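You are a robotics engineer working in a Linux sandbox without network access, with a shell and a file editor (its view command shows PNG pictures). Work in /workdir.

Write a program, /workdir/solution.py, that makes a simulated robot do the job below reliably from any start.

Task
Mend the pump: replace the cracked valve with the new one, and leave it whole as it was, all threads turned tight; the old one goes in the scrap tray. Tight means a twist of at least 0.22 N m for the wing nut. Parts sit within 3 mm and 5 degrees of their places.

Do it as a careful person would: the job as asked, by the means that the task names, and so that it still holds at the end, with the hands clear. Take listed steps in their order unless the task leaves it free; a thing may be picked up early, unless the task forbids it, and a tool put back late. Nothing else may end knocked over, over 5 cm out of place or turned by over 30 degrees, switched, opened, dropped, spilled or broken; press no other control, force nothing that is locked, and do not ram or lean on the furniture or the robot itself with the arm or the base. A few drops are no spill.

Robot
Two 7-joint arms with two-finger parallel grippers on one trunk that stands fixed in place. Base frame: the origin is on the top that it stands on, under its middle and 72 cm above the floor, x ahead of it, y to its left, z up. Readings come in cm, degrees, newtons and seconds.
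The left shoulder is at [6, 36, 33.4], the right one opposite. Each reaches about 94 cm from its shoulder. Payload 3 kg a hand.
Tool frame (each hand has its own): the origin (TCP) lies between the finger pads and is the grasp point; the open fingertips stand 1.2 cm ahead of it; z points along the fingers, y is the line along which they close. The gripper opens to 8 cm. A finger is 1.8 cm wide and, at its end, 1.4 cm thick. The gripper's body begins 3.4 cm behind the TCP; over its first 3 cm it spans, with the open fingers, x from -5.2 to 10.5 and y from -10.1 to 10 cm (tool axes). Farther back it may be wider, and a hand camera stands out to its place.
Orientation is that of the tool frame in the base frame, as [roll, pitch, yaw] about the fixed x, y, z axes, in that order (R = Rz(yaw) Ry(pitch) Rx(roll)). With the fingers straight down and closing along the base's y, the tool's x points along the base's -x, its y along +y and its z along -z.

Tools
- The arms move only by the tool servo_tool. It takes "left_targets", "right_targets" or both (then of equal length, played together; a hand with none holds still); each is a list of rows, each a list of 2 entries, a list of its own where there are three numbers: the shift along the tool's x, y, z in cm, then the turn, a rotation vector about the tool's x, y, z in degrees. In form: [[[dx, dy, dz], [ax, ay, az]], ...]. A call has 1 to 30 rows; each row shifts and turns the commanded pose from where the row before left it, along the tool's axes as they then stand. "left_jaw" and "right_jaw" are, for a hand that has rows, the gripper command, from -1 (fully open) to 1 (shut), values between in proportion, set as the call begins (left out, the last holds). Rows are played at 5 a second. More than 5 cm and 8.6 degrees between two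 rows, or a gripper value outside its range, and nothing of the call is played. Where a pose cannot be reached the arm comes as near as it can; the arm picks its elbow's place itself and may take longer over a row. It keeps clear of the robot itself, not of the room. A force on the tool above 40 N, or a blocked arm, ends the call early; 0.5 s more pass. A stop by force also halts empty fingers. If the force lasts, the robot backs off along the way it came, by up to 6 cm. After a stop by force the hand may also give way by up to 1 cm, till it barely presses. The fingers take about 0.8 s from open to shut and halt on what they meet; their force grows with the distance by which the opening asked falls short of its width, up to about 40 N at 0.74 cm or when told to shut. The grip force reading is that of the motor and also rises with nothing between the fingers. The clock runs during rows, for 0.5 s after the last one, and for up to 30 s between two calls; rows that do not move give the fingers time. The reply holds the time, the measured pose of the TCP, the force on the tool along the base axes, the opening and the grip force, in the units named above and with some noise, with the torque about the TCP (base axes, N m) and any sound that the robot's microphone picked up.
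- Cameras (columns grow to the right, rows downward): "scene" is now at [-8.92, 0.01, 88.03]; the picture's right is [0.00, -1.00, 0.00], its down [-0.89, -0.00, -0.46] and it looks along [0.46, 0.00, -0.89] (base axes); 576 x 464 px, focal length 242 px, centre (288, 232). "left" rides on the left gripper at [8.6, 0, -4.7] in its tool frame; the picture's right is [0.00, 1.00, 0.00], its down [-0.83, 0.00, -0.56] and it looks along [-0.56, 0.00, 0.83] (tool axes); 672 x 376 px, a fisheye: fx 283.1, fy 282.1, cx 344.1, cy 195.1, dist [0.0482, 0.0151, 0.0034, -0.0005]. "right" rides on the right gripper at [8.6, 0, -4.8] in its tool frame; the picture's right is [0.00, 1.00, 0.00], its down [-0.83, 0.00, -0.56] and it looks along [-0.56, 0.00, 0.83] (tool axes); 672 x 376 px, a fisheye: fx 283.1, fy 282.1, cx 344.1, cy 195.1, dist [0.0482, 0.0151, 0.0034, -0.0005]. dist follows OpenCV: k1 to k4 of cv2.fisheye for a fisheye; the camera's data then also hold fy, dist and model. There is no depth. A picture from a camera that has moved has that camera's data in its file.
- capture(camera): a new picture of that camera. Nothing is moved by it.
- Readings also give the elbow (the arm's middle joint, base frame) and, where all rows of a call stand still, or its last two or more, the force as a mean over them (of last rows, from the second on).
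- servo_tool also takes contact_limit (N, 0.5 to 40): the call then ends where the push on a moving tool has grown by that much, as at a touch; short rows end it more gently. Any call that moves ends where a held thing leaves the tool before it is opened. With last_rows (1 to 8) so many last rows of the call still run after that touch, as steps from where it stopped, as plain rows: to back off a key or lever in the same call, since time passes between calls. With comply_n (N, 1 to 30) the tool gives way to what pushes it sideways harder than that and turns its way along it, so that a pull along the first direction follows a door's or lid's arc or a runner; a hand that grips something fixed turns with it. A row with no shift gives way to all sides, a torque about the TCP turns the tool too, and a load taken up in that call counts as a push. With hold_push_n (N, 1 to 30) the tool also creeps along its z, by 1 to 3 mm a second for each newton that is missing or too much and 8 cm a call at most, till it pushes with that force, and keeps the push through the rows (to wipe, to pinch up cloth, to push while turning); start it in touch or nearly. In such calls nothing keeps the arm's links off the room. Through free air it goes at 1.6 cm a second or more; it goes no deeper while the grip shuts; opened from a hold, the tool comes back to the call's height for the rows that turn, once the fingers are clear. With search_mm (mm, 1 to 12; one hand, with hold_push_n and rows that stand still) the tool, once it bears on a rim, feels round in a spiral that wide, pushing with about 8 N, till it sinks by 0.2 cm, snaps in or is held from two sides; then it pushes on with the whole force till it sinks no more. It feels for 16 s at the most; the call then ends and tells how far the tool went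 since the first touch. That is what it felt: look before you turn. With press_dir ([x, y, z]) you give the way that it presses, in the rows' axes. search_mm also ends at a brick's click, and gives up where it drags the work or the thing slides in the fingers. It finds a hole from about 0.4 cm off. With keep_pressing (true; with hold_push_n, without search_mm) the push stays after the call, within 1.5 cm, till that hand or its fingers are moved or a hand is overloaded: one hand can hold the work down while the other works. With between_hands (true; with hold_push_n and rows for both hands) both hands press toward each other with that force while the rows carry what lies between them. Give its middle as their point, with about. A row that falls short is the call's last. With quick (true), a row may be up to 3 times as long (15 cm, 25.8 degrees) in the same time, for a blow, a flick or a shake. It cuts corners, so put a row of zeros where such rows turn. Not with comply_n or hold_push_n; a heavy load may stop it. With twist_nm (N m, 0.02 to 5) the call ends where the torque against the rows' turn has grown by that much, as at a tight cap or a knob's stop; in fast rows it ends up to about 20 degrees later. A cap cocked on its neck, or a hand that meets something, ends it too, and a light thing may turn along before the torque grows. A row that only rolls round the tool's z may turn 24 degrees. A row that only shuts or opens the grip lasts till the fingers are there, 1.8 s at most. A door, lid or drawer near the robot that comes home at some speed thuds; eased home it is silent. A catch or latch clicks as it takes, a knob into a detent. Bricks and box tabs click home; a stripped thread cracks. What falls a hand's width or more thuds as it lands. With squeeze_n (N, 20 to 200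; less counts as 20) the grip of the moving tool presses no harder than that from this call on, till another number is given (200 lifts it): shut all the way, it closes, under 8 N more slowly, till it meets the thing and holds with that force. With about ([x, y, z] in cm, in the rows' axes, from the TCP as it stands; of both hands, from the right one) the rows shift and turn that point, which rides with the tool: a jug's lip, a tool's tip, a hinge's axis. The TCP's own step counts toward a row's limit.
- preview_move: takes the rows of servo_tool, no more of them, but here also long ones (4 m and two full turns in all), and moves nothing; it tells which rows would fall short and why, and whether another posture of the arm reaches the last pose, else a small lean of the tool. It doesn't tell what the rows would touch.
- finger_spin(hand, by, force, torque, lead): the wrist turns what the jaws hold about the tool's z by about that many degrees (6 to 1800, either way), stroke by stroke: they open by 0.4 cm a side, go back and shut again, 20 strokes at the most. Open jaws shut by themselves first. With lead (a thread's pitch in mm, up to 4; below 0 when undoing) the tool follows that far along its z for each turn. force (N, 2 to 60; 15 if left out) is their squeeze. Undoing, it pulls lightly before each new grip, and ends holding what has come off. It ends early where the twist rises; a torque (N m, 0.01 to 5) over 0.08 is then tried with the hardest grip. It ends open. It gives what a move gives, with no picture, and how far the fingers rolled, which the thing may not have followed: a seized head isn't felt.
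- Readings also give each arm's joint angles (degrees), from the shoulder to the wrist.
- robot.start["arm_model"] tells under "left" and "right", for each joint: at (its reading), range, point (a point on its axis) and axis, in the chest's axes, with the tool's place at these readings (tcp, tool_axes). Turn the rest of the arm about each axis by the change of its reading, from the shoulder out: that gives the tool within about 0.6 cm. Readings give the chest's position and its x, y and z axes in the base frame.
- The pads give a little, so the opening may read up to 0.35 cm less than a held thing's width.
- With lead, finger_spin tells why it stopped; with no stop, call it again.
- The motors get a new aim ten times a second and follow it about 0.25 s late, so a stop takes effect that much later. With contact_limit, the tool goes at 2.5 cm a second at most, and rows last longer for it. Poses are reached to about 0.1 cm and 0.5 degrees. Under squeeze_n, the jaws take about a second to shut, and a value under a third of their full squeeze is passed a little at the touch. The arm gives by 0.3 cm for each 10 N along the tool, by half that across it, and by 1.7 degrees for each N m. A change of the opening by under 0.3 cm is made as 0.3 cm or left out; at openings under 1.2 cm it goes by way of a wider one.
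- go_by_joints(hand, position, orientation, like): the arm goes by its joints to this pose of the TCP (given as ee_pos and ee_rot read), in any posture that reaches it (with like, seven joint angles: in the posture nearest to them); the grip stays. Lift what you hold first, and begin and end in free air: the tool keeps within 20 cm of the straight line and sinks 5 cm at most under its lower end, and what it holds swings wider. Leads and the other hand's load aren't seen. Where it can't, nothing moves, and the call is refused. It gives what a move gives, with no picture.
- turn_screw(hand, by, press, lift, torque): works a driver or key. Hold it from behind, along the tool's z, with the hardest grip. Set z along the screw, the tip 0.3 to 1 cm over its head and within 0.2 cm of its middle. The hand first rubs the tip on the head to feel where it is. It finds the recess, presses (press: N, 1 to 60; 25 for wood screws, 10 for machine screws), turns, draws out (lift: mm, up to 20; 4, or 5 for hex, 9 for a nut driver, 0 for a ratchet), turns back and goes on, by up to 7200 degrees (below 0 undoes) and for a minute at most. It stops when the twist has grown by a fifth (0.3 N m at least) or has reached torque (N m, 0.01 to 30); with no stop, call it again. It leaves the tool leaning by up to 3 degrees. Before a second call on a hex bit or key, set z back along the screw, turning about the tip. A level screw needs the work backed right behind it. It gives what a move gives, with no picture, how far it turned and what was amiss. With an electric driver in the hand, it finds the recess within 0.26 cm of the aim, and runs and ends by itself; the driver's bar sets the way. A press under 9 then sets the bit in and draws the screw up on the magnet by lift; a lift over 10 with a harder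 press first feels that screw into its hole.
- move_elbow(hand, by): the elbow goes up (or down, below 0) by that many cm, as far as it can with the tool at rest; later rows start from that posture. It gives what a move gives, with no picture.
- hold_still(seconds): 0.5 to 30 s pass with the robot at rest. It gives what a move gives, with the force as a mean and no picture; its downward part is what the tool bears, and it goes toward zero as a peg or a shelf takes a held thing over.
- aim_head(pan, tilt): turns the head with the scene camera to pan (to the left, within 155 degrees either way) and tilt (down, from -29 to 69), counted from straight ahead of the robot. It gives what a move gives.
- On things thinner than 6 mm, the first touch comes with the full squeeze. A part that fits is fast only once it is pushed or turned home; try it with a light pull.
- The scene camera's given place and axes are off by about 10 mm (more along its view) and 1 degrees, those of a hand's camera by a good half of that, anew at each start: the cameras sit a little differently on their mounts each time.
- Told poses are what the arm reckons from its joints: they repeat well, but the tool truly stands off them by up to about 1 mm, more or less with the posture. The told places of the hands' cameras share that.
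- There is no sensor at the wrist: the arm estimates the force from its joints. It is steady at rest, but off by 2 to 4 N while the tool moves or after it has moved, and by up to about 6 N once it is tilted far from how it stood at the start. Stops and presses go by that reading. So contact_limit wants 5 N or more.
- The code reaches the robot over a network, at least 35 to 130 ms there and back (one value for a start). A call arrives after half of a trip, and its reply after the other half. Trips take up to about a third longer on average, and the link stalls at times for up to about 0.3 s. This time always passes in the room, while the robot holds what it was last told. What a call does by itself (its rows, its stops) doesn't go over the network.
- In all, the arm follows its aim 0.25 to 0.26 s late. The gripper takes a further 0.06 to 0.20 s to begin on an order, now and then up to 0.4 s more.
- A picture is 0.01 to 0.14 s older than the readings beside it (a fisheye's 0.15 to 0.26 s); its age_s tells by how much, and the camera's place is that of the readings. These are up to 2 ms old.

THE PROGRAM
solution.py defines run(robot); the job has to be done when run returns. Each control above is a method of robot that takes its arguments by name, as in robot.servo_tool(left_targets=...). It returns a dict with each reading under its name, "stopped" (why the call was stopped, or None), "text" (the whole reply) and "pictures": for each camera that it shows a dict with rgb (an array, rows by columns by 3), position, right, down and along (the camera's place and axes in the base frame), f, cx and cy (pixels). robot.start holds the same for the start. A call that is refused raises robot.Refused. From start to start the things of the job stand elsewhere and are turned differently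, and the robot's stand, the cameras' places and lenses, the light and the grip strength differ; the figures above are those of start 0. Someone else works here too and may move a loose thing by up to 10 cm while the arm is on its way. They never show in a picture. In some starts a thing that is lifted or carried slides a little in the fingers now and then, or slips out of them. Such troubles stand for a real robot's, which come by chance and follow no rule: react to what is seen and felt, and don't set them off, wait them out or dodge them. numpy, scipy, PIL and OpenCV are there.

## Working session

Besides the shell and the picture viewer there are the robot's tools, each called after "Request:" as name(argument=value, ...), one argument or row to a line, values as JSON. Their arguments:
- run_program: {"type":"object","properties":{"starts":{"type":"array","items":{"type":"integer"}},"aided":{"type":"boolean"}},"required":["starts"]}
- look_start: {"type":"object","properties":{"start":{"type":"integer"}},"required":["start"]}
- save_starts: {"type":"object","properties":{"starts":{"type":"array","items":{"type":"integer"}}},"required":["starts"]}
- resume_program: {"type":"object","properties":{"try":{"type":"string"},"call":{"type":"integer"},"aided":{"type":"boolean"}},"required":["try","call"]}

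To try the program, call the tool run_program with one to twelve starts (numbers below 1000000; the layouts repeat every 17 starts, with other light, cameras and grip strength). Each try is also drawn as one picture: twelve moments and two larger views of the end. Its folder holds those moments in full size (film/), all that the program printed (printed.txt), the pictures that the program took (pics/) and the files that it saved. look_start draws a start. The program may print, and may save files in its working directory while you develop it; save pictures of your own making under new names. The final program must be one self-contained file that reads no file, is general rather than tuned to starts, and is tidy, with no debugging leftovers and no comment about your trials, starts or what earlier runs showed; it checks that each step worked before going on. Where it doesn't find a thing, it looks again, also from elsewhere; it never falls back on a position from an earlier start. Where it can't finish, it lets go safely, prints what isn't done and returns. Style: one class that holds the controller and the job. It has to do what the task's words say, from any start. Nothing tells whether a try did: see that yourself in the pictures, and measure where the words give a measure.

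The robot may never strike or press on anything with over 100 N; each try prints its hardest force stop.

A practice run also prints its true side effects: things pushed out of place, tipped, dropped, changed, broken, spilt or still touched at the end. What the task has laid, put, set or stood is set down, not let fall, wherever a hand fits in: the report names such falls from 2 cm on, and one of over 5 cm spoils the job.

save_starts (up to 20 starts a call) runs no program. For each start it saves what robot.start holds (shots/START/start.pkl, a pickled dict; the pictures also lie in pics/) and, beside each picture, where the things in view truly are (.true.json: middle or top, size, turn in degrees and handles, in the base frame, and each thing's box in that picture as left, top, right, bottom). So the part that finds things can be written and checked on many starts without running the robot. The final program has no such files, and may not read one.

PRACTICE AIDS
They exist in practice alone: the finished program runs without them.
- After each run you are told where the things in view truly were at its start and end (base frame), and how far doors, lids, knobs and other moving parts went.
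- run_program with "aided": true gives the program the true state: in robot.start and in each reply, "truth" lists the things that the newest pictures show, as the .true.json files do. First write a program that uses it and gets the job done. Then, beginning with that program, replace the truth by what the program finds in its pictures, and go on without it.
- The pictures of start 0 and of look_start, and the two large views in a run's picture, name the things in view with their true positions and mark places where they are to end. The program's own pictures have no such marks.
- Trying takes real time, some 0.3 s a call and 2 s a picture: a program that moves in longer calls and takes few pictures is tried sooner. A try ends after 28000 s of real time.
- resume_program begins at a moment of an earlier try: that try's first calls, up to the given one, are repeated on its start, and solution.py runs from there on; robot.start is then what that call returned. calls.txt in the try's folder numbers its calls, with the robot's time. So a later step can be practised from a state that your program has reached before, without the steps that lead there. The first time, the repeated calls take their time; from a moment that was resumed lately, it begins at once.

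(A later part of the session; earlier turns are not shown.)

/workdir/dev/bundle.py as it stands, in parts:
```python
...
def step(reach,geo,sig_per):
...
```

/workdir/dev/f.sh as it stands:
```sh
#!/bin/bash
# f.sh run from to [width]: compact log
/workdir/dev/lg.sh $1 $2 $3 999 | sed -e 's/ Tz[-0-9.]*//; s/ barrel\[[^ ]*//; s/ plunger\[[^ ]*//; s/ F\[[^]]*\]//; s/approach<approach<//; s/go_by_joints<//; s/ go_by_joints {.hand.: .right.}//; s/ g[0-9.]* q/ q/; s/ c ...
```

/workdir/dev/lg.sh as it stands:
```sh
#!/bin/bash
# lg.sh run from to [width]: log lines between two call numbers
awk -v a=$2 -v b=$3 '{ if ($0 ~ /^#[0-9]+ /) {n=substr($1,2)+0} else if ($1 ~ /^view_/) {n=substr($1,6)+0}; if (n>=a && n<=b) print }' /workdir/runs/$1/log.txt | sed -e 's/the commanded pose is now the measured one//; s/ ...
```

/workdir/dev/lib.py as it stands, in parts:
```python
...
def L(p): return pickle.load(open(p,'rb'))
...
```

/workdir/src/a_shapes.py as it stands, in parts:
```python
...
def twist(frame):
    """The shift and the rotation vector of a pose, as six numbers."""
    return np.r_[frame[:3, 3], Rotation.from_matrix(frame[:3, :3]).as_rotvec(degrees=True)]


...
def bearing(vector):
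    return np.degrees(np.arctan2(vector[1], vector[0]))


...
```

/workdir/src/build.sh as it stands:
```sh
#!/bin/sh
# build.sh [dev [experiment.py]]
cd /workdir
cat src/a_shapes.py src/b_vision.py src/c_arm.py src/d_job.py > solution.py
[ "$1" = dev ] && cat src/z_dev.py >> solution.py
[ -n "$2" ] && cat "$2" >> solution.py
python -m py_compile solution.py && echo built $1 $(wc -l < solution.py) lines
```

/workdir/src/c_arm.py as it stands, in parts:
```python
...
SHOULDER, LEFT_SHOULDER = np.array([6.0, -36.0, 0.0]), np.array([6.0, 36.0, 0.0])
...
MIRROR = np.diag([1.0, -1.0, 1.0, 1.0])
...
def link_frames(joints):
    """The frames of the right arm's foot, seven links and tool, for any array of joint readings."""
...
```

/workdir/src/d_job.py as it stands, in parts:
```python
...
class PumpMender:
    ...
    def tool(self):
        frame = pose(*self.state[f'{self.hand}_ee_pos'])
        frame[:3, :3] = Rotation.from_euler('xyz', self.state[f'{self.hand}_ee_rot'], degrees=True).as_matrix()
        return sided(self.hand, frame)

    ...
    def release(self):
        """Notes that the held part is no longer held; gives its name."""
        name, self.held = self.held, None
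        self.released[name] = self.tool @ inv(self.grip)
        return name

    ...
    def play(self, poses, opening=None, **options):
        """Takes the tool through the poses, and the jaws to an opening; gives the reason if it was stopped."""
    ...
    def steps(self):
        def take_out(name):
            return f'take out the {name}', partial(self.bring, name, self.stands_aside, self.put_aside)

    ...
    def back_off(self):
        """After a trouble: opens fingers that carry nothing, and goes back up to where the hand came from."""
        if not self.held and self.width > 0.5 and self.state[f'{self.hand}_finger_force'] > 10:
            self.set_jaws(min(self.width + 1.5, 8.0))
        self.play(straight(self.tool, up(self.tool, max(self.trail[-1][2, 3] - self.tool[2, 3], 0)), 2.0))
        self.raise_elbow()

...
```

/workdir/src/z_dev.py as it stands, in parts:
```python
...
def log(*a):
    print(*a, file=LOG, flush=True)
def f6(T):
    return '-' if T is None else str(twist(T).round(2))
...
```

View /workdir/runs/021_start116/film.png

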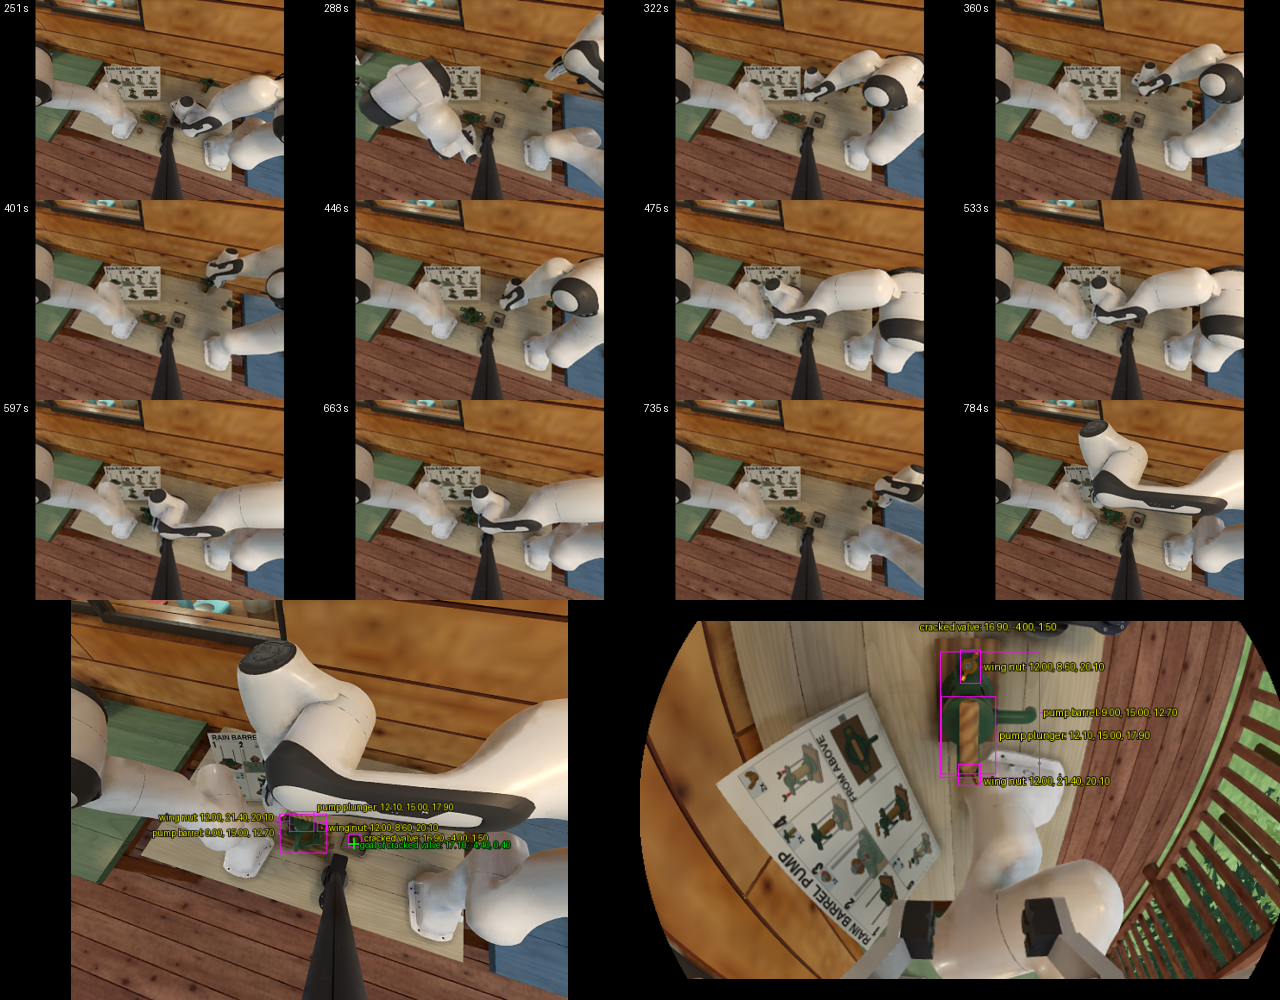

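```bash
cd /workdir; dev/lg.sh 021_start116 382 439 190 | grep -v "locate\|view_\|pump \[" | sed -e 's/ r\[[^]]*\]//; s/ q\[.*\]//' | cut -c1-130 | awk 'NR<48'; echo; dev/f.sh 021_start116 478 526 150 | grep -v "locate\|view_\|load exp" | sed -e 's/ q\[.*\]//'
```

```text
#382 617.9 crank<run_down<go 30 {'contact_limit': 10} p[9.49,7.39,21.43] F[0.6,-0.5,-1.3] Tz-0.04 w0.0 g26.0 STOP stopped in row 3
#383 619.1 leave_nut<run_down<go 3 p[9.47,7.38,25.46] F[0.2,-0.7,0.2] Tz-0.04 w0.0 g25.3 
#384 620.3 set_jaws<leave_nut<run_down 1 {'right_jaw': 0.2} p[9.47,7.37,25.46] F[0.8,-0.2,0.7] Tz-0.13 w3.21 g0.1 
 seat near nut [ 0.03 0.05 -0.73 0.01 0.01 -95.48]
=== tighten the near nut (snap_386) t=621.4 cpu=36
#388 626.0 approach<approach<tighten 16 {'right_jaw': 0.2} p[11.93,8.51,24.4] F[0.1,-0.8,0.0] Tz-0.03 w3.21 g0.1 
 reach [11.99 8.57 20.39] yaw 174 lean [-0.01 -0.02] room 2.0 of 32 cpu 0.4
 seat near nut [ -0.01 0.07 -0.73 -0. 0.02 -96.39]
#392 628.4 move<take<tighten 1 p[12.09,8.59,23.42] F[1.1,0.9,0.4] Tz0.02 w3.21 g0.0 
#393 630.2 move<take<tighten 4 {'contact_limit': 12} p[11.96,8.5,20.4] F[2.0,-1.4,-0.7] Tz-0.01 w3.21 g0.1 
#394 631.4 take<tighten<go 1 {'right_jaw': 1.0} p[11.97,8.54,20.38] F[1.5,2.5,-0.9] Tz-0.02 w1.5 g32.6 
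#395 632.6 tighten<go<<module> 3 p[11.97,8.55,20.38] F[1.0,3.8,0.3] Tz0.08 w1.5 g32.6 
#396 633.8 tighten<go<<module> 3 p[11.97,8.55,20.38] F[2.2,3.3,-0.7] Tz0.02 w1.5 g33.1 
#397 635.0 tighten<go<<module> 3 p[11.98,8.61,20.37] F[1.0,2.1,1.3] Tz0.04 w1.5 g33.3 
#398 636.2 tighten<go<<module> 3 p[11.98,8.62,20.37] F[1.0,3.0,1.6] Tz0.06 w1.5 g33.2 
#399 637.4 tighten<go<<module> 3 p[11.98,8.62,20.37] F[3.3,6.2,-1.5] Tz0.14 w1.5 g33.1 
#400 638.6 tighten<go<<module> 3 p[11.98,8.63,20.36] F[4.7,4.9,-0.5] Tz0.1 w1.5 g33.1 
#401 639.8 tighten<go<<module> 3 p[11.98,8.63,20.36] F[4.2,4.0,-0.1] Tz0.13 w1.5 g33.0 
#402 641.0 tighten<go<<module> 3 p[11.99,8.63,20.36] F[2.9,4.9,0.3] Tz0.01 w1.53 g32.8 
#403 642.2 tighten<go<<module> 3 p[11.99,8.63,20.36] F[3.9,4.0,-1.0] Tz0.22 w1.53 g33.8 
#404 643.4 tighten<go<<module> 3 p[12.0,8.64,20.36] F[5.1,5.2,-0.8] Tz0.13 w1.53 g33.5 
#405 644.6 tighten<go<<module> 3 p[12.01,8.62,20.37] F[3.7,2.8,-1.0] Tz0.21 w1.53 g32.9 
#406 645.8 tighten<go<<module> 3 p[12.03,8.59,20.36] F[3.1,2.0,-1.0] Tz0.09 w1.53 g32.6 
#407 647.0 tighten<go<<module> 3 p[12.02,8.58,20.36] F[3.5,1.5,-0.3] Tz0.02 w1.59 g32.8 
#408 648.2 tighten<go<<module> 3 p[12.02,8.56,20.36] F[3.7,1.1,0.4] Tz0.21 w1.59 g32.9 
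#409 649.4 tighten<go<<module> 3 p[12.01,8.47,20.37] F[4.2,0.3,-1.1] Tz-0.08 w1.59 g32.8 
#410 650.6 tighten<go<<module> 3 p[12.01,8.45,20.37] F[0.2,0.2,2.0] Tz0.03 w1.59 g32.9 
#411 651.6 set_jaws<tighten<go 1 {'right_jaw': 0.2} p[12.01,8.45,20.36] F[0.2,0.3,1.3] Tz-0.06 w3.18 g0.1 
#412 652.6 move<rise<tighten 2 p[11.93,8.48,24.37] F[0.7,0.8,-2.4] Tz-0.1 w3.18 g0.0 
 seat near nut [ 0.02 0.08 -0.72 0.08 0.06 -160.88]
#416 657.0 approach<approach<tighten 10 {'right_jaw': 0.2} p[11.96,8.56,24.42] F[-0.3,-0.4,0.4] Tz-0.01 w3.18 g0.1 
 reach [11.99 8.56 20.4 ] yaw 109 lean [-0.05 -0.06] room 2.0 of 32 cpu 0.4
 seat near nut [ 0.01 0.09 -0.72 0.02 0.02 -160.98]
#420 659.5 move<take<tighten 1 p[12.04,8.6,23.38] F[0.1,0.1,0.0] Tz0.09 w3.18 g0.0 
#421 661.3 move<take<tighten 3 {'contact_limit': 12} p[11.95,8.5,20.44] F[0.7,-0.4,0.2] Tz-0.01 w3.18 g0.0 
#422 662.5 take<tighten<go 1 {'right_jaw': 1.0} p[12.04,8.53,20.42] F[3.1,1.3,-0.2] Tz0.04 w1.5 g33.2 
#423 663.7 tighten<go<<module> 3 p[12.03,8.56,20.43] F[3.6,1.0,0.1] Tz0.11 w1.53 g32.6 
#424 664.9 tighten<go<<module> 3 p[12.02,8.58,20.43] F[4.7,3.3,-0.1] Tz0.08 w1.56 g32.7 
#425 666.1 tighten<go<<module> 3 p[12.03,8.58,20.43] F[4.0,0.6,-0.5] Tz0.23 w1.59 g33.2 
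#426 667.3 tighten<go<<module> 3 p[12.02,8.55,20.43] F[3.7,0.5,-1.0] Tz0.02 w1.59 g32.5 
#427 668.5 tighten<go<<module> 3 p[12.02,8.52,20.43] F[4.3,0.3,-1.0] Tz-0.12 w1.59 g33.1 
#428 669.7 tighten<go<<module> 3 p[12.01,8.51,20.43] F[4.1,-0.6,-0.1] Tz-0.08 w1.59 g33.2 
#429 670.9 tighten<go<<module> 3 p[12.02,8.53,20.43] F[5.2,0.8,-1.0] Tz0.19 w1.59 g33.2 
#430 672.1 tighten<go<<module> 3 p[12.02,8.53,20.43] F[4.7,0.9,0.8] Tz0.37 w1.59 g33.3 
#431 673.3 tighten<go<<module> 3 p[12.01,8.53,20.43] F[2.2,-0.4,0.5] Tz0.29 w1.59 g32.9 
#432 674.5 tighten<go<<module> 3 p[12.01,8.54,20.43] F[3.3,1.0,-0.6] Tz0.38 w1.59 g33.2 
#433 675.7 tighten<go<<module> 3 p[12.01,8.54,20.43] F[4.5,1.7,-0.1] Tz0.38 w1.62 g32.5 

 pump [12.08 14.95 -0. 0.02 0.02 89.87] 
 seat near nut [ 0.03 0.03 -0.73 0.04 0.06 151.39]
=== put in the plunger (snap_478) t=725.4 cpu=40
#480 731.4 pick 21 {jaw-0.12} p[38.0,-39.9,21.12] r[-179.9,0.1,-99.4] w4.53 
#481 732.7 raise_elbow<approach p[38.01,-39.88,21.12] r[-179.9,0.0,-99.4] w4.53 
#482 733.9 raise_elbow<approach p[38.01,-39.89,21.13] r[-180.0,0.1,-99.5] w4.53 
#483 735.1 raise_elbow<approach p[38.02,-39.88,21.16] r[-180.0,0.1,-99.4] w4.53 
 reach [ 37.92 -39.95 14.9 ] yaw 80 lean [0. 0.] room 1.3 of 43
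 sight plunger [ 37.93 -39.98 0. ] yaw 81 tilt 0 
#487 738.0 move<take<pick 2 p[37.93,-40.01,17.89] r[-179.9,0.1,-99.4] w4.53 
#488 739.8 move<take<pick 3 {lim12} p[37.89,-39.98,14.89] r[-179.9,0.1,-99.4] w4.53 
#489 741.0 take<pick<bring 1 {jaw1.0} p[37.88,-39.98,14.89] r[-180.0,0.1,-99.4] w1.71 
#490 742.0 move<rise<pick 2 p[37.9,-39.97,17.93] r[-179.9,0.1,-99.4] w1.71 
#492 748.4 insert 27 p[12.27,15.06,37.13] r[179.6,-0.1,-90.3] w1.71 
#493 749.7 raise_elbow<approach p[12.3,15.05,37.14] r[179.7,-0.1,-90.2] w1.71 
#494 750.9 raise_elbow<approach p[12.29,15.05,37.08] r[179.8,-0.1,-90.3] w1.71 
#495 752.2 raise_elbow<approach p[12.27,15.05,37.14] r[179.7,-0.1,-90.3] w1.71 
#496 753.5 raise_elbow<approach p[12.27,15.05,37.12] r[179.8,-0.1,-90.3] w1.71 
 reach [12.09 14.94 24.79] yaw 90 lean [-0.03 -0.1 ] room 4.0 of 1
 load moved in hand by [-0.01 0.03 0.02 0.2 -0.31 -0.44]
 pump [12.08 14.94 -0. 0.02 0.03 89.89] 
#500 755.8 move<settle<insert 1 p[12.09,14.89,37.17] r[179.8,-0.1,-90.3] w1.71 
#501 756.6 move<insert<bring 1 p[12.1,14.94,35.72] r[179.5,-0.3,-90.6] w1.71 
 load moved in hand by [-0.01 0.02 -0.01 -0.06 -0.03 -0.2 ]
 pump [12.08 14.95 -0. 0.02 0.03 89.89] 
#504 758.8 move<settle<insert 1 p[12.04,14.91,35.3] r[-180.0,-0.2,-90.6] w1.71 
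#505 759.6 move<settle<insert 1 p[12.2,14.98,35.31] r[179.5,-0.2,-91.0] w1.71 
#506 760.4 move<settle<insert 1 p[12.15,14.98,35.38] r[-179.7,-0.4,-90.4] w1.71 
#507 761.2 move<settle<insert 1 p[12.14,14.84,35.19] r[179.6,-0.5,-90.5] w1.71 
#508 762.1 move<settle<insert 1 p[12.12,14.97,35.32] r[179.9,0.1,-91.1] w1.71 
#509 762.9 move<settle<insert 1 p[12.13,14.91,35.35] r[179.6,-0.4,-90.5] w1.71 
#510 763.7 move<settle<insert 1 p[12.14,14.91,35.28] r[-180.0,-0.3,-90.6] w1.71 
#511 764.5 move<settle<insert 1 p[12.14,14.92,35.29] r[-180.0,-0.3,-90.6] w1.71 
#512 769.0 insert<bring<go 19 {lim7} p[12.17,14.9,25.74] r[179.4,0.0,-91.1] w1.71 
 load moved in hand by [ 0. -0.01 0.01 -0.08 0. 0.31]
 pump [12.09 14.92 -0. 0.02 0.03 89.9 ] 
#515 772.3 move<settle<insert 1 p[12.14,14.94,25.27] r[179.6,-0.1,-90.5] w1.71 
#516 773.1 move<settle<insert 1 p[12.14,14.86,25.39] r[-179.9,-0.2,-90.0] w1.71 
#517 774.0 move<settle<insert 1 p[12.12,14.92,25.27] r[-179.7,-0.6,-90.5] w1.71 
#518 774.8 move<settle<insert 1 p[12.16,14.91,25.27] r[179.7,-0.3,-90.6] w1.71 
#519 776.0 insert<bring<go 3 {lim7} p[12.13,14.98,24.77] r[179.7,-0.3,-90.0] w1.71 
 load moved in hand by [-0. -0.02 0.01 0.11 -0.26 0.4 ]
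 pump [12.11 14.92 -0. 0.03 0.03 89.91] 
#522 779.4 set_jaws<let_go<insert 1 {jaw0.12} p[12.13,14.97,24.77] r[179.7,-0.3,-90.0] w3.51 
#523 781.5 move<let_go<insert 7 p[12.16,14.88,37.27] r[179.8,-0.1,-90.0] w3.51 
 pump [12.11 14.95 -0. 0.03 0.03 89.89] 
 seat plunger [ 0.01 -0. 0.01 0.02 0.03 -0.32]
=== clear the hand (snap_525) t=782.5 cpu=45
#526 784.2 move<rise<withdraw 4 p[12.11,14.86,45.27] r[179.8,-0.1,-90.0] w3.51 
END 784.2 MB 164
```

```bash
cd /workdir; cat > dev/exp_drop.py <<'EOF'
class Dev(Dev):
    dropped = ()
    def steps(s): return super().steps()[:7] if not s.skip else super().steps()[:1]
    def travel(s, poses, **options):
        if s.held and s.held not in s.dropped and len(poses) > 9 and not s.skip:
            s.dropped += (s.held,)
            k = np.random.default_rng(int(abs(s.tool[0, 3]) * 1e4)).integers(2, min(len(poses) - 3, 14))
            s.play(poses[:k]); name = s.held; s.upset.add(name); s.held = None
            s.play(poses[k:k + 3], opening=min(s.width + 2, 8)); s.held = name; s.release()
            log('DROP', name, f6(s.released[name])); raise RuntimeError(f'the {name} slipped (test)')
        super().travel(poses, **options)
    def attempt(s, what, step):
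        t = s.state['t']
        for again in range(4):
            try:
                if again: s.back_off()
                step(); log('RESULT', what, 'ok', again, round(s.state['t'] - t)); return True
            except (RuntimeError, s.robot.Refused) as trouble: pass
        log('RESULT', what, 'FAILED', round(s.state['t'] - t))
        if s.held: return False
        s.released.clear(); return True
EOF
src/build.sh dev dev/exp_drop.py
```

```text
built dev 1551 lines
```

Request:
run_program(
  starts=[120,121,122,123,124,125,126,127,128,129,130,131],
  aided=true,
)

```text
start 120: the program ran to its end; ended at 424 s after 288 calls; force stops 0; side effects: none; picture: runs/022_start120/film.png
truly, at the start (base frame, cm): new valve middle [17.4, -2.5, 1.1], turned 149.0 degrees; pump barrel middle [8.9, 15.0, 12.6], turned -90.0 degrees; pump plunger middle [12.0, 15.0, 17.9], turned -90.0 degrees; wing nut middle [12.0, 21.4, 20.1], turned -90.0 degrees; wing nut middle [12.0, 8.6, 20.1], turned -90.0 degrees; scrap top [4.0, -21.0, 0.4], turned 0.0 degrees; leaflet middle [35.8, 34.5, 13.3], turned -77.0 degrees
truly, at the end (base frame, cm): new valve middle [17.4, -2.5, 1.1], turned 149.0 degrees; pump barrel middle [27.4, 4.7, 7.3], turned -95.0 degrees; pump plunger middle [39.1, -40.1, 8.1], turned -178.0 degrees; wing nut middle [18.4, 14.5, 1.2], turned 42.0 degrees; wing nut middle [34.0, 0.1, 1.2], turned 140.0 degrees; cracked valve middle [38.7, -16.3, 1.5], turned -46.0 degrees; scrap top [4.0, -21.0, 0.4], turned 0.0 degrees; scrap tray middle [4.0, -21.0, 1.1], turned 0.0 degrees
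Not done: scrap the old valve, put in the new valve

start 121: the program ran to its end; ended at 680 s after 471 calls; force stops 0; side effects: gp valve old on the floor; gp valve old was dropped, not set down; picture: runs/022_start121/film.png
truly, at the start (base frame, cm): new valve middle [19.5, -6.9, 1.1], turned -126.0 degrees; pump barrel middle [8.9, 15.0, 12.6], turned -90.0 degrees; pump plunger middle [12.0, 15.0, 17.9], turned -90.0 degrees; wing nut middle [12.0, 21.4, 20.1], turned -90.0 degrees; wing nut middle [12.0, 8.6, 20.1], turned -90.0 degrees; scrap top [4.0, -21.0, 0.4], turned 0.0 degrees; leaflet middle [31.5, 41.5, 13.3], turned -75.0 degrees
truly, at the end (base frame, cm): new valve middle [12.1, 15.0, 6.1], turned -87.0 degrees; pump barrel middle [26.8, 2.6, 7.3], turned -97.0 degrees; pump plunger middle [11.4, -3.9, 2.8], turned -77.0 degrees; wing nut middle [41.0, -0.2, 1.2], turned 80.0 degrees; wing nut middle [19.1, 8.3, 1.2], turned 89.0 degrees; scrap top [4.0, -21.0, 0.4], turned 0.0 degrees; leaflet middle [31.5, 41.5, 13.3], turned -75.0 degrees; scrap tray middle [4.0, -21.0, 1.1], turned 0.0 degrees
The pump is mended.

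start 122: the program ran to its end; ended at 437 s after 278 calls; force stops 5, the hardest at 42 N; side effects: gp body is still touched; picture: runs/022_start122/film.png
truly, at the start (base frame, cm): new valve middle [20.4, -6.6, 1.1], turned -96.0 degrees; pump barrel middle [8.9, 15.0, 12.6], turned -90.0 degrees; pump plunger middle [12.0, 15.0, 17.9], turned -90.0 degrees; wing nut middle [12.0, 21.4, 20.1], turned -90.0 degrees; wing nut middle [12.0, 8.6, 20.1], turned -90.0 degrees; scrap top [4.0, -21.0, 0.4], turned 0.0 degrees; leaflet middle [36.1, 37.8, 13.3], turned -93.0 degrees
truly, at the end (base frame, cm): new valve middle [26.3, -10.4, 1.1], turned -70.0 degrees; pump barrel middle [23.2, -5.2, 5.9], turned 122.0 degrees; pump plunger middle [38.0, -40.1, 8.1], turned -120.0 degrees; wing nut middle [34.1, 0.2, 1.2], turned 78.0 degrees; wing nut middle [27.5, 4.3, 1.2], turned 137.0 degrees; cracked valve middle [1.9, -19.7, 1.5], turned -135.0 degrees; scrap top [4.0, -21.0, 0.4], turned 0.0 degrees; scrap tray middle [4.0, -21.0, 1.1], turned 0.0 degrees
The pump is mended.

start 123: the program ran to its end; ended at 538 s after 313 calls; force stops 6, the hardest at 61 N; side effects: none; picture: runs/022_start123/film.png
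truly, at the start (base frame, cm): new valve middle [21.8, -8.5, 1.1], turned -160.0 degrees; pump barrel middle [8.9, 5.0, 12.6], turned -90.0 degrees; pump plunger middle [12.0, 5.0, 17.9], turned -90.0 degrees; wing nut middle [12.0, 11.4, 20.1], turned -90.0 degrees; wing nut middle [12.0, -1.4, 20.1], turned -90.0 degrees; scrap top [20.4, -24.4, 0.4], turned -115.0 degrees
truly, at the end (base frame, cm): new valve middle [21.8, -8.5, 1.1], turned -160.0 degrees; pump barrel middle [8.8, 4.9, 12.6], turned -90.0 degrees; pump plunger middle [46.9, -46.5, 2.8], turned -128.0 degrees; wing nut middle [12.0, 11.4, 20.1], turned -90.0 degrees; wing nut middle [12.0, -1.4, 20.1], turned -90.0 degrees; scrap top [20.4, -24.4, 0.4], turned -115.0 degrees; scrap tray middle [20.4, -24.4, 1.1], turned -115.0 degrees
The pump is mended.

start 124: the program ran to its end; ended at 545 s after 335 calls; force stops 0; side effects: gp valve old was dropped, not set down; picture: runs/022_start124/film.png
truly, at the start (base frame, cm): new valve middle [24.9, -10.3, 1.1], turned 20.0 degrees; pump barrel middle [8.9, 15.0, 12.6], turned -90.0 degrees; pump plunger middle [12.0, 15.0, 17.9], turned -90.0 degrees; wing nut middle [12.0, 21.4, 20.1], turned -90.0 degrees; wing nut middle [12.0, 8.6, 20.1], turned -90.0 degrees; scrap top [4.0, -21.0, 0.4], turned 0.0 degrees; leaflet middle [36.5, 44.6, 13.3], turned -90.0 degrees
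truly, at the end (base frame, cm): new valve middle [12.0, 15.0, 6.1], turned -109.0 degrees; pump barrel middle [39.1, 0.1, 5.9], turned -92.0 degrees; pump plunger middle [40.5, -10.5, 2.8], turned -82.0 degrees; wing nut middle [36.7, -6.1, 1.2], turned 81.0 degrees; wing nut middle [40.6, -10.6, 1.2], turned 93.0 degrees; cracked valve middle [24.9, 27.8, 1.5], turned 155.0 degrees; scrap top [4.0, -21.0, 0.4], turned 0.0 degrees; leaflet middle [36.6, 44.7, 13.3], turned -89.0 degrees; scrap tray middle [4.0, -21.0, 1.1], turned 0.0 degrees
The pump is mended.

start 125: the program ran to its end; ended at 713 s after 464 calls; force stops 0; side effects: gp nut on the floor; picture: runs/022_start125/film.png
truly, at the start (base frame, cm): new valve middle [19.5, -2.3, 1.1], turned -11.0 degrees; pump barrel middle [8.9, 15.0, 12.6], turned -90.0 degrees; pump plunger middle [12.0, 15.0, 17.9], turned -90.0 degrees; wing nut middle [12.0, 21.4, 20.1], turned -90.0 degrees; wing nut middle [12.0, 8.6, 20.1], turned -90.0 degrees; scrap top [4.0, -21.0, 0.4], turned 0.0 degrees; leaflet middle [29.4, 45.8, 13.3], turned -90.0 degrees
truly, at the end (base frame, cm): new valve middle [19.5, -2.3, 1.1], turned -10.0 degrees; pump barrel middle [30.8, 1.7, 3.1], turned -92.0 degrees; pump plunger middle [39.0, -41.7, 8.1], turned -166.0 degrees; wing nut middle [33.2, -2.2, 0.7], turned -21.0 degrees; cracked valve middle [35.7, -18.6, 1.1], turned -32.0 degrees; scrap top [4.0, -21.0, 0.4], turned 0.0 degrees; scrap tray middle [4.0, -21.0, 1.1], turned 0.0 degrees
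Not done: scrap the old valve, put in the new valve

start 126: the program ran to its end; ended at 206 s after 256 calls; force stops 0; side effects: gp plunger on the floor; picture: runs/022_start126/film.png
truly, at the start (base frame, cm): new valve middle [23.5, 7.5, 1.1], turned 129.0 degrees; pump barrel middle [8.9, 15.0, 12.6], turned -90.0 degrees; pump plunger middle [12.0, 15.0, 17.9], turned -90.0 degrees; wing nut middle [12.0, 21.4, 20.1], turned -90.0 degrees; wing nut middle [12.0, 8.6, 20.1], turned -90.0 degrees; scrap top [18.8, -12.4, 0.4], turned -47.0 degrees; leaflet middle [31.0, 51.7, 13.3], turned -89.0 degrees
truly, at the end (base frame, cm): new valve middle [23.5, 7.5, 1.1], turned 129.0 degrees; pump barrel middle [9.0, 15.0, 12.6], turned -90.0 degrees; pump plunger middle [-77.7, 32.7, -69.2], turned 71.0 degrees; wing nut middle [12.0, 21.4, 20.1], turned -90.0 degrees; wing nut middle [12.0, 8.6, 20.1], turned -90.0 degrees; scrap top [18.8, -12.4, 0.4], turned -47.0 degrees
The pump is mended.

start 127: the program ran to its end; ended at 738 s after 603 calls; force stops 0; side effects: none; picture: runs/022_start127/film.png
truly, at the start (base frame, cm): new valve middle [17.4, -10.6, 1.1], turned -123.0 degrees; pump barrel middle [8.9, 15.0, 12.6], turned -90.0 degrees; pump plunger middle [12.0, 15.0, 17.9], turned -90.0 degrees; wing nut middle [12.0, 21.4, 20.1], turned -90.0 degrees; wing nut middle [12.0, 8.6, 20.1], turned -90.0 degrees; scrap top [4.0, -21.0, 0.4], turned 0.0 degrees; leaflet middle [36.1, 48.4, 13.3], turned -93.0 degrees
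truly, at the end (base frame, cm): new valve middle [35.9, -10.1, 1.1], turned -121.0 degrees; pump barrel middle [44.2, 12.4, 7.3], turned -57.0 degrees; pump plunger middle [37.8, -41.0, 8.1], turned -22.0 degrees; wing nut middle [32.0, 3.5, 1.2], turned 79.0 degrees; wing nut middle [21.9, 6.3, 1.2], turned 81.0 degrees; cracked valve middle [12.0, 15.0, 6.1], turned -90.0 degrees; scrap top [4.0, -21.0, 0.4], turned 0.0 degrees; scrap tray middle [4.0, -21.0, 1.1], turned 0.0 degrees
The pump is mended.

start 128: the program ran to its end; ended at 1243 s after 923 calls; force stops 0; side effects: gp valve old on the floor; gp valve old was dropped, not set down; picture: runs/022_start128/film.png
truly, at the start (base frame, cm): new valve middle [22.7, 7.4, 1.1], turned -102.0 degrees; pump barrel middle [8.9, 15.0, 12.6], turned -90.0 degrees; pump plunger middle [12.0, 15.0, 17.9], turned -90.0 degrees; wing nut middle [12.0, 21.4, 20.1], turned -90.0 degrees; wing nut middle [12.0, 8.6, 20.1], turned -90.0 degrees; scrap top [4.0, -21.0, 0.4], turned 0.0 degrees; leaflet middle [30.5, 47.0, 13.3], turned -102.0 degrees
truly, at the end (base frame, cm): new valve middle [35.9, -10.0, 1.1], turned -100.0 degrees; pump barrel middle [19.9, 23.6, 3.1], turned -148.0 degrees; pump plunger middle [38.1, -40.7, 8.1], turned 36.0 degrees; wing nut middle [41.9, -1.2, 0.7], turned -109.0 degrees; wing nut middle [33.0, 0.7, 1.2], turned -119.0 degrees; scrap top [4.0, -21.0, 0.4], turned 0.0 degrees; scrap tray middle [4.0, -21.0, 1.1], turned 0.0 degrees
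The pump is mended.

start 129: the program ran to its end; ended at 872 s after 580 calls; force stops 0; side effects: gp valve old on the floor; gp valve old was dropped, not set down; picture: runs/022_start129/film.png
truly, at the start (base frame, cm): new valve middle [16.0, -5.0, 1.1], turned 63.0 degrees; pump barrel middle [8.9, 15.0, 12.6], turned -90.0 degrees; pump plunger middle [12.0, 15.0, 17.9], turned -90.0 degrees; wing nut middle [12.0, 21.4, 20.1], turned -90.0 degrees; wing nut middle [12.0, 8.6, 20.1], turned -90.0 degrees; scrap top [4.0, -21.0, 0.4], turned 0.0 degrees; leaflet middle [36.2, 51.4, 13.3], turned -78.0 degrees
truly, at the end (base frame, cm): new valve middle [37.6, 0.5, 1.1], turned 111.0 degrees; pump barrel middle [37.6, -19.6, 7.3], turned -100.0 degrees; wing nut middle [30.6, 7.5, 1.2], turned 83.0 degrees; wing nut middle [30.8, 2.2, 1.2], turned 81.0 degrees; scrap top [4.0, -21.0, 0.4], turned 0.0 degrees; scrap tray middle [4.0, -21.0, 1.1], turned 0.0 degrees
The pump is mended.

start 130: the program ran to its end; ended at 848 s after 488 calls; force stops 0; side effects: gp nut on the floor; picture: runs/022_start130/film.png
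truly, at the start (base frame, cm): new valve middle [17.6, -2.7, 1.1], turned -81.0 degrees; pump barrel middle [13.9, 15.0, 12.6], turned -90.0 degrees; pump plunger middle [17.0, 15.0, 17.9], turned -90.0 degrees; wing nut middle [17.0, 21.4, 20.1], turned -90.0 degrees; wing nut middle [17.0, 8.6, 20.1], turned -90.0 degrees; scrap top [9.0, -21.0, 0.4], turned 0.0 degrees; leaflet middle [36.2, 50.6, 13.3], turned -75.0 degrees
truly, at the end (base frame, cm): new valve middle [17.0, 15.0, 6.1], turned -90.0 degrees; pump barrel middle [39.6, -19.6, 7.3], turned -99.0 degrees; pump plunger middle [38.0, -41.9, 8.1], turned -48.0 degrees; wing nut middle [53.0, 0.7, -70.8], turned -174.0 degrees; wing nut middle [31.1, -0.6, 0.8], turned -57.0 degrees; cracked valve middle [8.7, -23.2, 1.5], turned -121.0 degrees; scrap top [9.0, -21.1, 0.4], turned 0.0 degrees; leaflet middle [36.2, 50.6, 13.3], turned -75.0 degrees; scrap tray middle [9.0, -21.1, 1.1], turned 0.0 degrees
The pump is mended.

start 131: the program ran to its end; ended at 628 s after 432 calls; force stops 4, the hardest at 48 N; side effects: gp valve old was dropped, not set down; picture: runs/022_start131/film.png
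truly, at the start (base frame, cm): new valve middle [30.5, 11.8, 1.1], turned 18.0 degrees; pump barrel middle [13.9, 20.0, 12.6], turned -90.0 degrees; pump plunger middle [17.0, 20.0, 17.9], turned -90.0 degrees; wing nut middle [17.0, 26.4, 20.1], turned -90.0 degrees; wing nut middle [17.0, 13.6, 20.1], turned -90.0 degrees; scrap top [9.0, -16.0, 0.4], turned 0.0 degrees; leaflet middle [42.8, 40.4, 13.3], turned -76.0 degrees
truly, at the end (base frame, cm): new valve middle [23.2, -4.0, 1.1], turned -107.0 degrees; pump barrel middle [42.3, -6.9, 7.3], turned -98.0 degrees; wing nut middle [26.8, 18.5, 1.2], turned -51.0 degrees; wing nut middle [35.6, -0.4, 0.7], turned 79.0 degrees; cracked valve middle [16.9, 20.1, 6.1], turned -93.0 degrees; scrap top [9.0, -16.0, 0.4], turned 0.0 degrees; scrap tray middle [9.0, -16.0, 1.1], turned 0.0 degrees
Not done: put in the new valve
```

```bash
cd /workdir
for s in $(seq 120 131); do echo "== $s"; grep "^DROP\|^RESULT\|^!!!\|Error\|^END" runs/022_start$s/log.txt | grep -v "(test)" | sed -e 's/RuntimeError//; s/RESULT //; s/take out the //' | awk '/^DROP/{match($0,/\[.*\]/); split(substr($0,RSTART+1,RLENGTH-2),a," "); printf "  drop(%.0f,%.0f,%.0f)",a[1],a[2],a[3]; next} /^!!!/{sub(/ \[.*/,""); e=substr($0,8,34); if(e!=last) printf " <%s>",e; last=e; next} {print " " $0; last=""}' | cut -c1-230; done
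```

```text
== 120
 find the things ok 0 22
  drop(39,-8,29) plunger ok 1 57
  drop(28,3,24) near nut ok 1 83
  drop(23,7,24) <the hand cannot get at the far nut> far nut FAILED 128
  drop(34,0,13) barrel ok 1 33
  drop(11,12,43) <the arm has no clear way there')> scrap the old valve FAILED 82
 let go ok 0 19
 END 424.4 cpu 65.643008505 MB 237
== 121
 find the things ok 0 20
  drop(30,3,29) <the hand cannot get at the plunger> plunger FAILED 132
  drop(28,6,24) <the hand cannot get at the near nu> near nut FAILED 149
  drop(37,6,24) far nut ok 1 93
  drop(33,-2,13) barrel ok 1 23
  drop(8,7,36) <the hand cannot get at the old val> scrap the old valve FAILED 192
  drop(39,-18,15) put in the new valve ok 1 72
 END 680.3 cpu 111.70712671 MB 237
== 122
 find the things ok 0 23
  drop(25,8,29) plunger ok 1 79
  drop(34,-0,24) near nut ok 1 64
  drop(31,5,24) far nut ok 1 83
  drop(22,11,19) <fused('-1.005 is not a number from> barrel FAILED 53
  drop(4,-17,43) <the hand did not get where it shou> scrap the old valve ok 2 111
 <the hand did not get where it shou> put in the new valve FAILED 25
 END 437.1 cpu 86.308803225 MB 237
== 123
 <the left arm was stopped')> find the things FAILED 12
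  drop(40,-29,29) <the hand cannot get at the plunger> plunger FAILED 235
 <cannot see the near nut')> near nut FAILED 30
 <cannot see the far nut')> far nut FAILED 20
 <the hand cannot get at the barrel'> <the hand did not get where it shou> <the arm has no clear way there')> barrel FAILED 223
 <the arm has no clear way there')> scrap the old valve FAILED 9
 <the arm has no clear way there')> put in the new valve FAILED 9
 END 537.8 cpu 203.449475155 MB 218
== 124
 find the things ok 0 21
  drop(33,-0,29) plunger ok 1 24
  drop(42,-13,20) near nut ok 1 59
  drop(37,-11,24) far nut ok 1 63
  drop(25,8,22) <the hand cannot get at the barrel'> barrel FAILED 178
  drop(8,5,43) <the hand cannot get at the old val> scrap the old valve FAILED 120
  drop(25,-11,22) put in the new valve ok 1 79
 END 544.3 cpu 109.169685924 MB 237
== 125
 find the things ok 0 20
  drop(39,-8,29) plunger ok 1 70
  drop(34,0,24) <the near nut slipped out of the fi> <the near nut does not stay where i> near nut FAILED 363
  drop(34,0,20) far nut ok 1 58
  drop(34,-2,12) <the hand cannot get at the barrel'> barrel FAILED 115
  drop(8,-6,29) <the arm has no clear way there')> scrap the old valve FAILED 64
 let go ok 0 24
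 END 713.1 cpu 161.038593016 MB 237
== 126
 find the things ok 0 20
  drop(22,10,29) <the hand cannot get at the plunger> <fused('-1.005 is not a number from> plunger FAILED 58
 <fused('-1.005 is not a number from> near nut FAILED 26
 <fused('-1.005 is not a number from> far nut FAILED 26
 <fused('-1.005 is not a number from> barrel FAILED 26
 <fused('-1.005 is not a number from> scrap the old valve FAILED 26
 <fused('-1.005 is not a number from> put in the new valve FAILED 26
 END 206.2 cpu 19.015773941 MB 237
== 127
 find the things ok 0 20
  drop(40,-14,29) plunger ok 1 72
  drop(31,2,24) <the hand did not get where it shou> near nut FAILED 93
  drop(34,0,20) far nut ok 1 61
  drop(26,6,16) <fused('-1.0025 is not a number fro> barrel FAILED 54
 <the arm has no clear way there')> scrap the old valve FAILED 7
 <the new valve does not stay where > put in the new valve FAILED 431
 END 737.7 cpu 113.079359452 MB 237
== 128
 find the things ok 0 22
  drop(38,-8,30) plunger ok 1 58
  drop(34,-0,24) <the fingers missed the near nut')> <the near nut does not stay where i> near nut FAILED 438
  drop(34,0,12) far nut ok 1 58
  drop(30,5,15) <the hand cannot get at the barrel'> barrel FAILED 130
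  drop(8,2,43) <the hand cannot get at the old val> scrap the old valve FAILED 207
  drop(31,-1,11) <the new valve does not stay where > put in the new valve FAILED 330
 END 1243.3 cpu 252.044764479 MB 237
== 129
 find the things ok 0 19
  drop(33,0,29) plunger ok 1 77
  drop(34,-0,20) near nut ok 1 64
  drop(34,3,24) far nut ok 1 56
  drop(31,2,14) barrel ok 1 52
  drop(5,2,43) <the hand cannot get at the old val> scrap the old valve FAILED 306
  drop(35,2,11) <the hand cannot get at the new val> put in the new valve FAILED 298
 END 871.5 cpu 165.92943407 MB 237
== 130
 find the things ok 0 19
  drop(34,1,30) plunger ok 1 54
  drop(34,-0,8) <the near nut slipped out of the fi> <the near nut does not stay where i> <the hand cannot get at the near nu> near nut FAILED 283
  drop(29,14,24) <cannot find the far nut')> far nut ok 2 306
  drop(31,5,16) barrel ok 1 60
  drop(11,-8,29) scrap the old valve ok 1 63
  drop(18,2,29) put in the new valve ok 1 62
 END 847.7 cpu 309.234450373 MB 237
== 131
 find the things ok 0 20
  drop(42,-15,29) plunger ok 1 67
  drop(34,0,24) <the hand did not get where it shou> near nut ok 3 176
  drop(25,10,24) <the hand did not get where it shou> far nut FAILED 87
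  drop(48,-14,5) barrel ok 1 25
  drop(15,14,29) <the hand cannot get at the old val> scrap the old valve FAILED 90
  drop(30,12,29) <the hand did not get where it shou> put in the new valve FAILED 145
 let go ok 0 16
 END 627.8 cpu 92.897485102 MB 237
```

```bash
cd /workdir; dev/lg.sh 022_start123 0 4 330 | head -12; dev/lg.sh 019_start106 0 3 300; cat > dev/rs.sh <<'EOF'
#!/bin/bash
# rs.sh run "step text" [n] [width]: decisions within a step, from its first drop on
awk -v s="=== $2" 'index($0,s)==1{on=1} on&&/^DROP/{d=1} on&&d{print} on&&/^RESULT/{exit}' /workdir/runs/$1/log.txt | grep -v "^#[0-9]* [0-9.]* \(raise_elbow\|move<settle\|set_jaws\|move<rise\|move<let_go\|approach\|reach\|pick \|outlooks\|trace\)\|locate\|(test)\|^===\|load exp\|pump \[" | sed -e 's/the commanded pose is now the measured one//; s/(right hand)//; s/ scrap\[[^ ]*//; s/ tray\[[^ ]*//; s/, /,/g; s/  */ /g; s/ Tz[-0-9.]*//; s/ F\[[^]]*\]//; s/ g[0-9.]* q\[[^]]*\]//; s/ cpu [0-9.]*//; s/.right_jaw.: /jaw/; s/.contact_limit.: /lim/; s/ r\[[^]]*\]//' | awk -v k="$(echo $2 | awk '{w=$NF; if(w=="valve") w=($(NF-1)=="old"?"cra":"new"); print w}')" '/^ view_/{o=" " $1 " " $2; for(i=3;i<=NF;i++) if(index($i,k)==1) o=o " " $i; print o; next} {print}' | head -${3:-30} | cut -c1-${4:-150}
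EOF
chmod +x dev/rs.sh; dev/rs.sh 022_start120 "take out the far nut" 12; echo; dev/rs.sh 022_start120 "scrap the old valve" 26
```

```text
=== find the things (snap_0) t=0.0 cpu=1
 view_1 scene new[21.8,-8.5,1.1]/-160/0 barrel[8.9,5.0,12.6]/-90/0 plunger[12.0,5.0,17.9]/-90/0 nut[12.0,11.4,20.1]/-90/0 nut[12.0,-1.4,20.1]/-90/0
 locate ? span (26,36,0) -> [11.82 4.12 0. -0.03 -0. 89.85] score 0.44 share 0.83 cpu 1.1
#2 2.6 go_by_joints<park_left_arm<survey go_by_joints {'hand': 'left'} p[54.41,-26.77,42.95] r[180.0,0.0,179.9] F[0.2,0.7,-0.4] Tz0.05 w8.0 g0.0 q[ 5 -12 5 118 1 74 10] STOP stopped (left hand): the force on the tool passed its limit at 41 N (the readings are from after the stop); stops so far: 1,the hardest at 41 N | stopped (l
!!! RuntimeError('the left arm was stopped') ['survey:1070','park_left_arm:703','go_by_joints:687']
#3 3.3 back_off<<module><_run_code 1 p[54.43,-26.72,42.94] r[180.0,0.0,180.0] F[0.1,0.5,-0.5] Tz0.04 w8.0 g0.1 q[ 5 -12 6 118 1 74 10] stops so far: 1,the hardest at 41 N
=== find the things (snap_3) t=3.3 cpu=2
 view_4 scene new[21.8,-8.5,1.1]/-160/0 barrel[8.9,5.0,12.6]/-90/0 plunger[12.0,5.0,17.9]/-90/0 nut[12.0,11.4,20.1]/-90/0 nut[12.0,-1.4,20.1]/-90/0
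 locate ? span (26,36,0) -> [11.82 4.12 0. -0.03 -0. 89.87] score 0.44 share 0.80 cpu 1.0
=== find the things (snap_0) t=0.0 cpu=1
 view_1 scene new[21.8,-8.5,1.1]/-160/0 barrel[8.9,5.0,12.6]/-90/0 plunger[12.0,5.0,17.9]/-90/0 nut[12.0,11.4,20.1]/-90/0 nut[12.0,-1.4,20.1]/-90/0
 locate ? span (26,36,0) -> [12.71 5.63 0. 0.02 0.02 90.43] score 0.45 share 0.82 cpu 1.0
#2 4.2 go_by_joints<park_left_arm<survey go_by_joints {'hand': 'left'} p[51.66,-23.48,42.56] r[180.0,0.0,180.0] F[0.6,-0.2,0.0] Tz-0.02 w8.01 g0.0 q[ 8 -16 6 122 2 74 14] 
DROP far nut [23.04 7.21 23.67 0.27 -0.17 79.23]
#141 214.7 back_off<<module><_run_code 1 p[23.03,7.2,25.14] w3.6 
 view_143 right nut[18.4,14.5,1.2]/42/68 nut[34.0,0.1,1.2]/140/0
 sight far nut [18.9 13.56 0.86] yaw -146 tilt 90 upset
 reach NONE of 104 best room -0.7
 view_145 right nut[18.4,14.5,1.2]/42/68 nut[34.0,0.1,1.2]/140/0
 sight far nut [18.69 13.64 0.87] yaw -154 tilt 91 upset
 reach NONE of 104 best room -0.8
 view_147 right nut[18.4,14.5,1.2]/42/68 nut[34.0,0.1,1.2]/140/0
 sight far nut [17.79 14.3 2.35] yaw -41 tilt 179 upset
 reach [ 36. -26. 42.] yaw 45 lean [0. 0.] room 4.0 of 16
 reach NONE of 104 best room -1.5

DROP old valve [10.7 11.73 42.99 -2.41 2.97 86.28]
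#237 345.2 back_off<<module><_run_code 1 p[10.72,11.88,45.28] w4.49 
#238 346.4 go_by_joints<raise_elbow<back_off go_by_joints {'hand': 'right'} p[10.75,11.88,45.26] w4.49 
 view_240 right cra[23.5,-19.9,1.6]/-110/129
 sight old valve NONE upset
 reach [15.67 5.46 22. ] yaw 128 lean [-0. 0.] room 3.8 of 9
 view_245 right cra[23.5,-19.9,1.6]/-110/129
 sight old valve NONE upset
 view_246 scene cra[23.5,-19.9,1.6]/-110/129
 sight old valve [13.49 16.31 3.78] yaw -31 tilt 180 upset
 reach NONE of 104 best room -0.8
 view_248 right cra[23.5,-19.9,1.6]/-110/129
 sight old valve NONE upset
 sight old valve NONE upset
 reach [18.45 10.03 22. ] yaw 128 lean [0. 0.] room 2.9 of 9
 view_253 right
 sight old valve [ 7.64 -14.87 2.16] yaw 178 tilt 129 upset
 reach [ 7.68 -14.43 1.84] yaw 73 lean [-0. 40.] room 0.2 of 104
 view_258 right cra[23.5,-19.9,1.6]/-110/129
 sight old valve NONE upset
 sight old valve NONE upset
 reach NONE of 9 best room -9.0
 reach [13.95 -9.95 28. ] yaw 218 lean [-0. 0.] room 4.0 of 9
 view_264 right cra[23.5,-19.9,1.6]/-110/129
 sight old valve [ 24.41 -20.15 2.17] yaw -101 tilt 130 upset
 reach [ 23.99 -20.03 1.84] yaw 349 lean [ 0. 40.] room 0.9 of 104
```

```bash
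cd /workdir; export OMP_NUM_THREADS=1; python - <<'EOF'
exec(open('/workdir/dev/lib.py').read())
for r in ('022_start123','019_start106'):
    d=L(f'/workdir/runs/{r}/view_1.pkl'); print(r,d['ql'],twist(MIRROR@link_frames(d['ql'])[8]@MIRROR)[:3],d['q'],d['tool'][:3,3])
for i in range(17):
    st=L(f'/workdir/shots/{i}/start.pkl'); print(i,st['left_ee_pos'],st['left_joint angles'],st['right_ee_pos'])
for y in (5,15,20): 
    j=(-bearing(np.array([12,y+6.4,0])-LEFT_SHOULDER)-10,-35,0,55,0,60,0); print(j,twist(MIRROR@link_frames(j)[8]@MIRROR))
EOF
grep "^#2 " runs/022_start123/log.txt | cut -c300-900
```

```text
022_start123 [4.4, -7.1, 5.2, 106.8, 0.6, 80.3, 9.5] [57.54 26.97 46.71] [  4.9 -12.4   5.4 117.9   1.2  74.4   9.9] [ 54.42 -26.74  42.95]
019_start106 [5.9, -11.3, 3.1, 121.1, 0.6, 70.2, 8.6] [54.98 28.05 40.04] [  8.4 -15.8   6.2 121.9   1.8  73.8  13.9] [ 51.66 -23.49  42.56]
0 [43.04, 32.69, 43.78] [6.3, -34.1, -1.0, 135.8, -0.5, 78.4, 5.7] [60.27, -17.48, 41.49]
1 [45.7, 48.19, 38.78] [-15.1, -25.3, -1.8, 136.2, -0.8, 69.2, -16.4] [48.2, 5.62, 42.86]
2 [35.72, 37.42, 44.48] [4.7, -48.5, -5.1, 143.6, -3.9, 84.7, 1.6] [48.53, 0.09, 47.57]
3 [37.24, 50.02, 41.19] [-20.1, -39.7, -3.3, 143.3, -2.1, 76.4, -22.1] [40.91, 3.89, 46.25]
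4 [49.64, 21.49, 39.95] [5.9, -18.1, 11.3, 127.7, 3.7, 70.1, 15.3] [53.46, -24.18, 39.18]
5 [40.88, 53.04, 48.92] [-22.6, -30.5, -2.6, 125.6, -1.4, 85.0, -24.7] [40.77, 4.9, 47.1]
6 [36.19, 51.57, 49.64] [-20.0, -39.1, -5.0, 130.5, -3.2, 88.5, -23.8] [48.47, 2.1, 44.01]
7 [38.22, 40.9, 39.12] [-6.7, -42.8, -1.6, 148.3, -1.1, 74.5, -7.6] [48.03, 6.65, 43.84]
8 [39.26, 47.27, 49.55] [-8.0, -37.4, -7.5, 129.2, -4.5, 87.9, -13.8] [48.5, 1.3, 39.9]
9 [38.53, 40.27, 47.31] [4.8, -42.4, -8.6, 135.7, -5.8, 86.3, -1.1] [48.4, 3.06, 49.76]
10 [39.19, 42.75, 46.94] [-6.2, -40.1, -3.8, 135.2, -2.5, 84.7, -8.9] [48.5, 1.66, 48.8]
11 [40.39, 44.64, 44.09] [-8.1, -37.5, -4.6, 137.6, -2.8, 79.8, -11.3] [48.26, 5.04, 40.55]
12 [37.95, 55.43, 40.99] [-29.4, -33.6, -1.6, 139.5, -0.9, 74.0, -30.5] [48.14, 6.16, 43.56]
13 [38.14, 40.97, 39.27] [-1.6, -43.2, -5.8, 148.2, -4.1, 74.9, -4.8] [54.72, 4.06, 38.84]
14 [34.57, 38.77, 48.44] [1.7, -49.1, -4.5, 138.1, -3.4, 91.0, -1.3] [48.5, 0.9, 47.3]
15 [45.93, 48.47, 41.06] [-15.7, -25.3, -1.4, 132.9, -0.7, 72.5, -16.7] [40.76, 5.18, 47.69]
16 [36.26, 41.92, 41.8] [-6.4, -46.6, -3.5, 146.6, -2.6, 80.0, -8.3] [48.5, 1.07, 48.21]
(np.float64(66.2930389959202), -35, 0, 55, 0, 60, 0) [ 11.18  24.21 115.18  45.91  70.3  -54.71]
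(np.float64(57.65935204000587), -35, 0, 55, 0, 60, 0) [ 12.89  25.13 115.18  40.01  72.69 -47.68]
(np.float64(47.99461679191651), -35, 0, 55, 0, 60, 0) [ 14.61  26.44 115.18  33.37  74.95 -39.77]
commanded pose is now the measured one stops so far: 1, the hardest at 41 N | stopped (left hand): the force on the tool passed its limit at 41 N (the readings are from after the stop); the commanded pose is now the measured one
```

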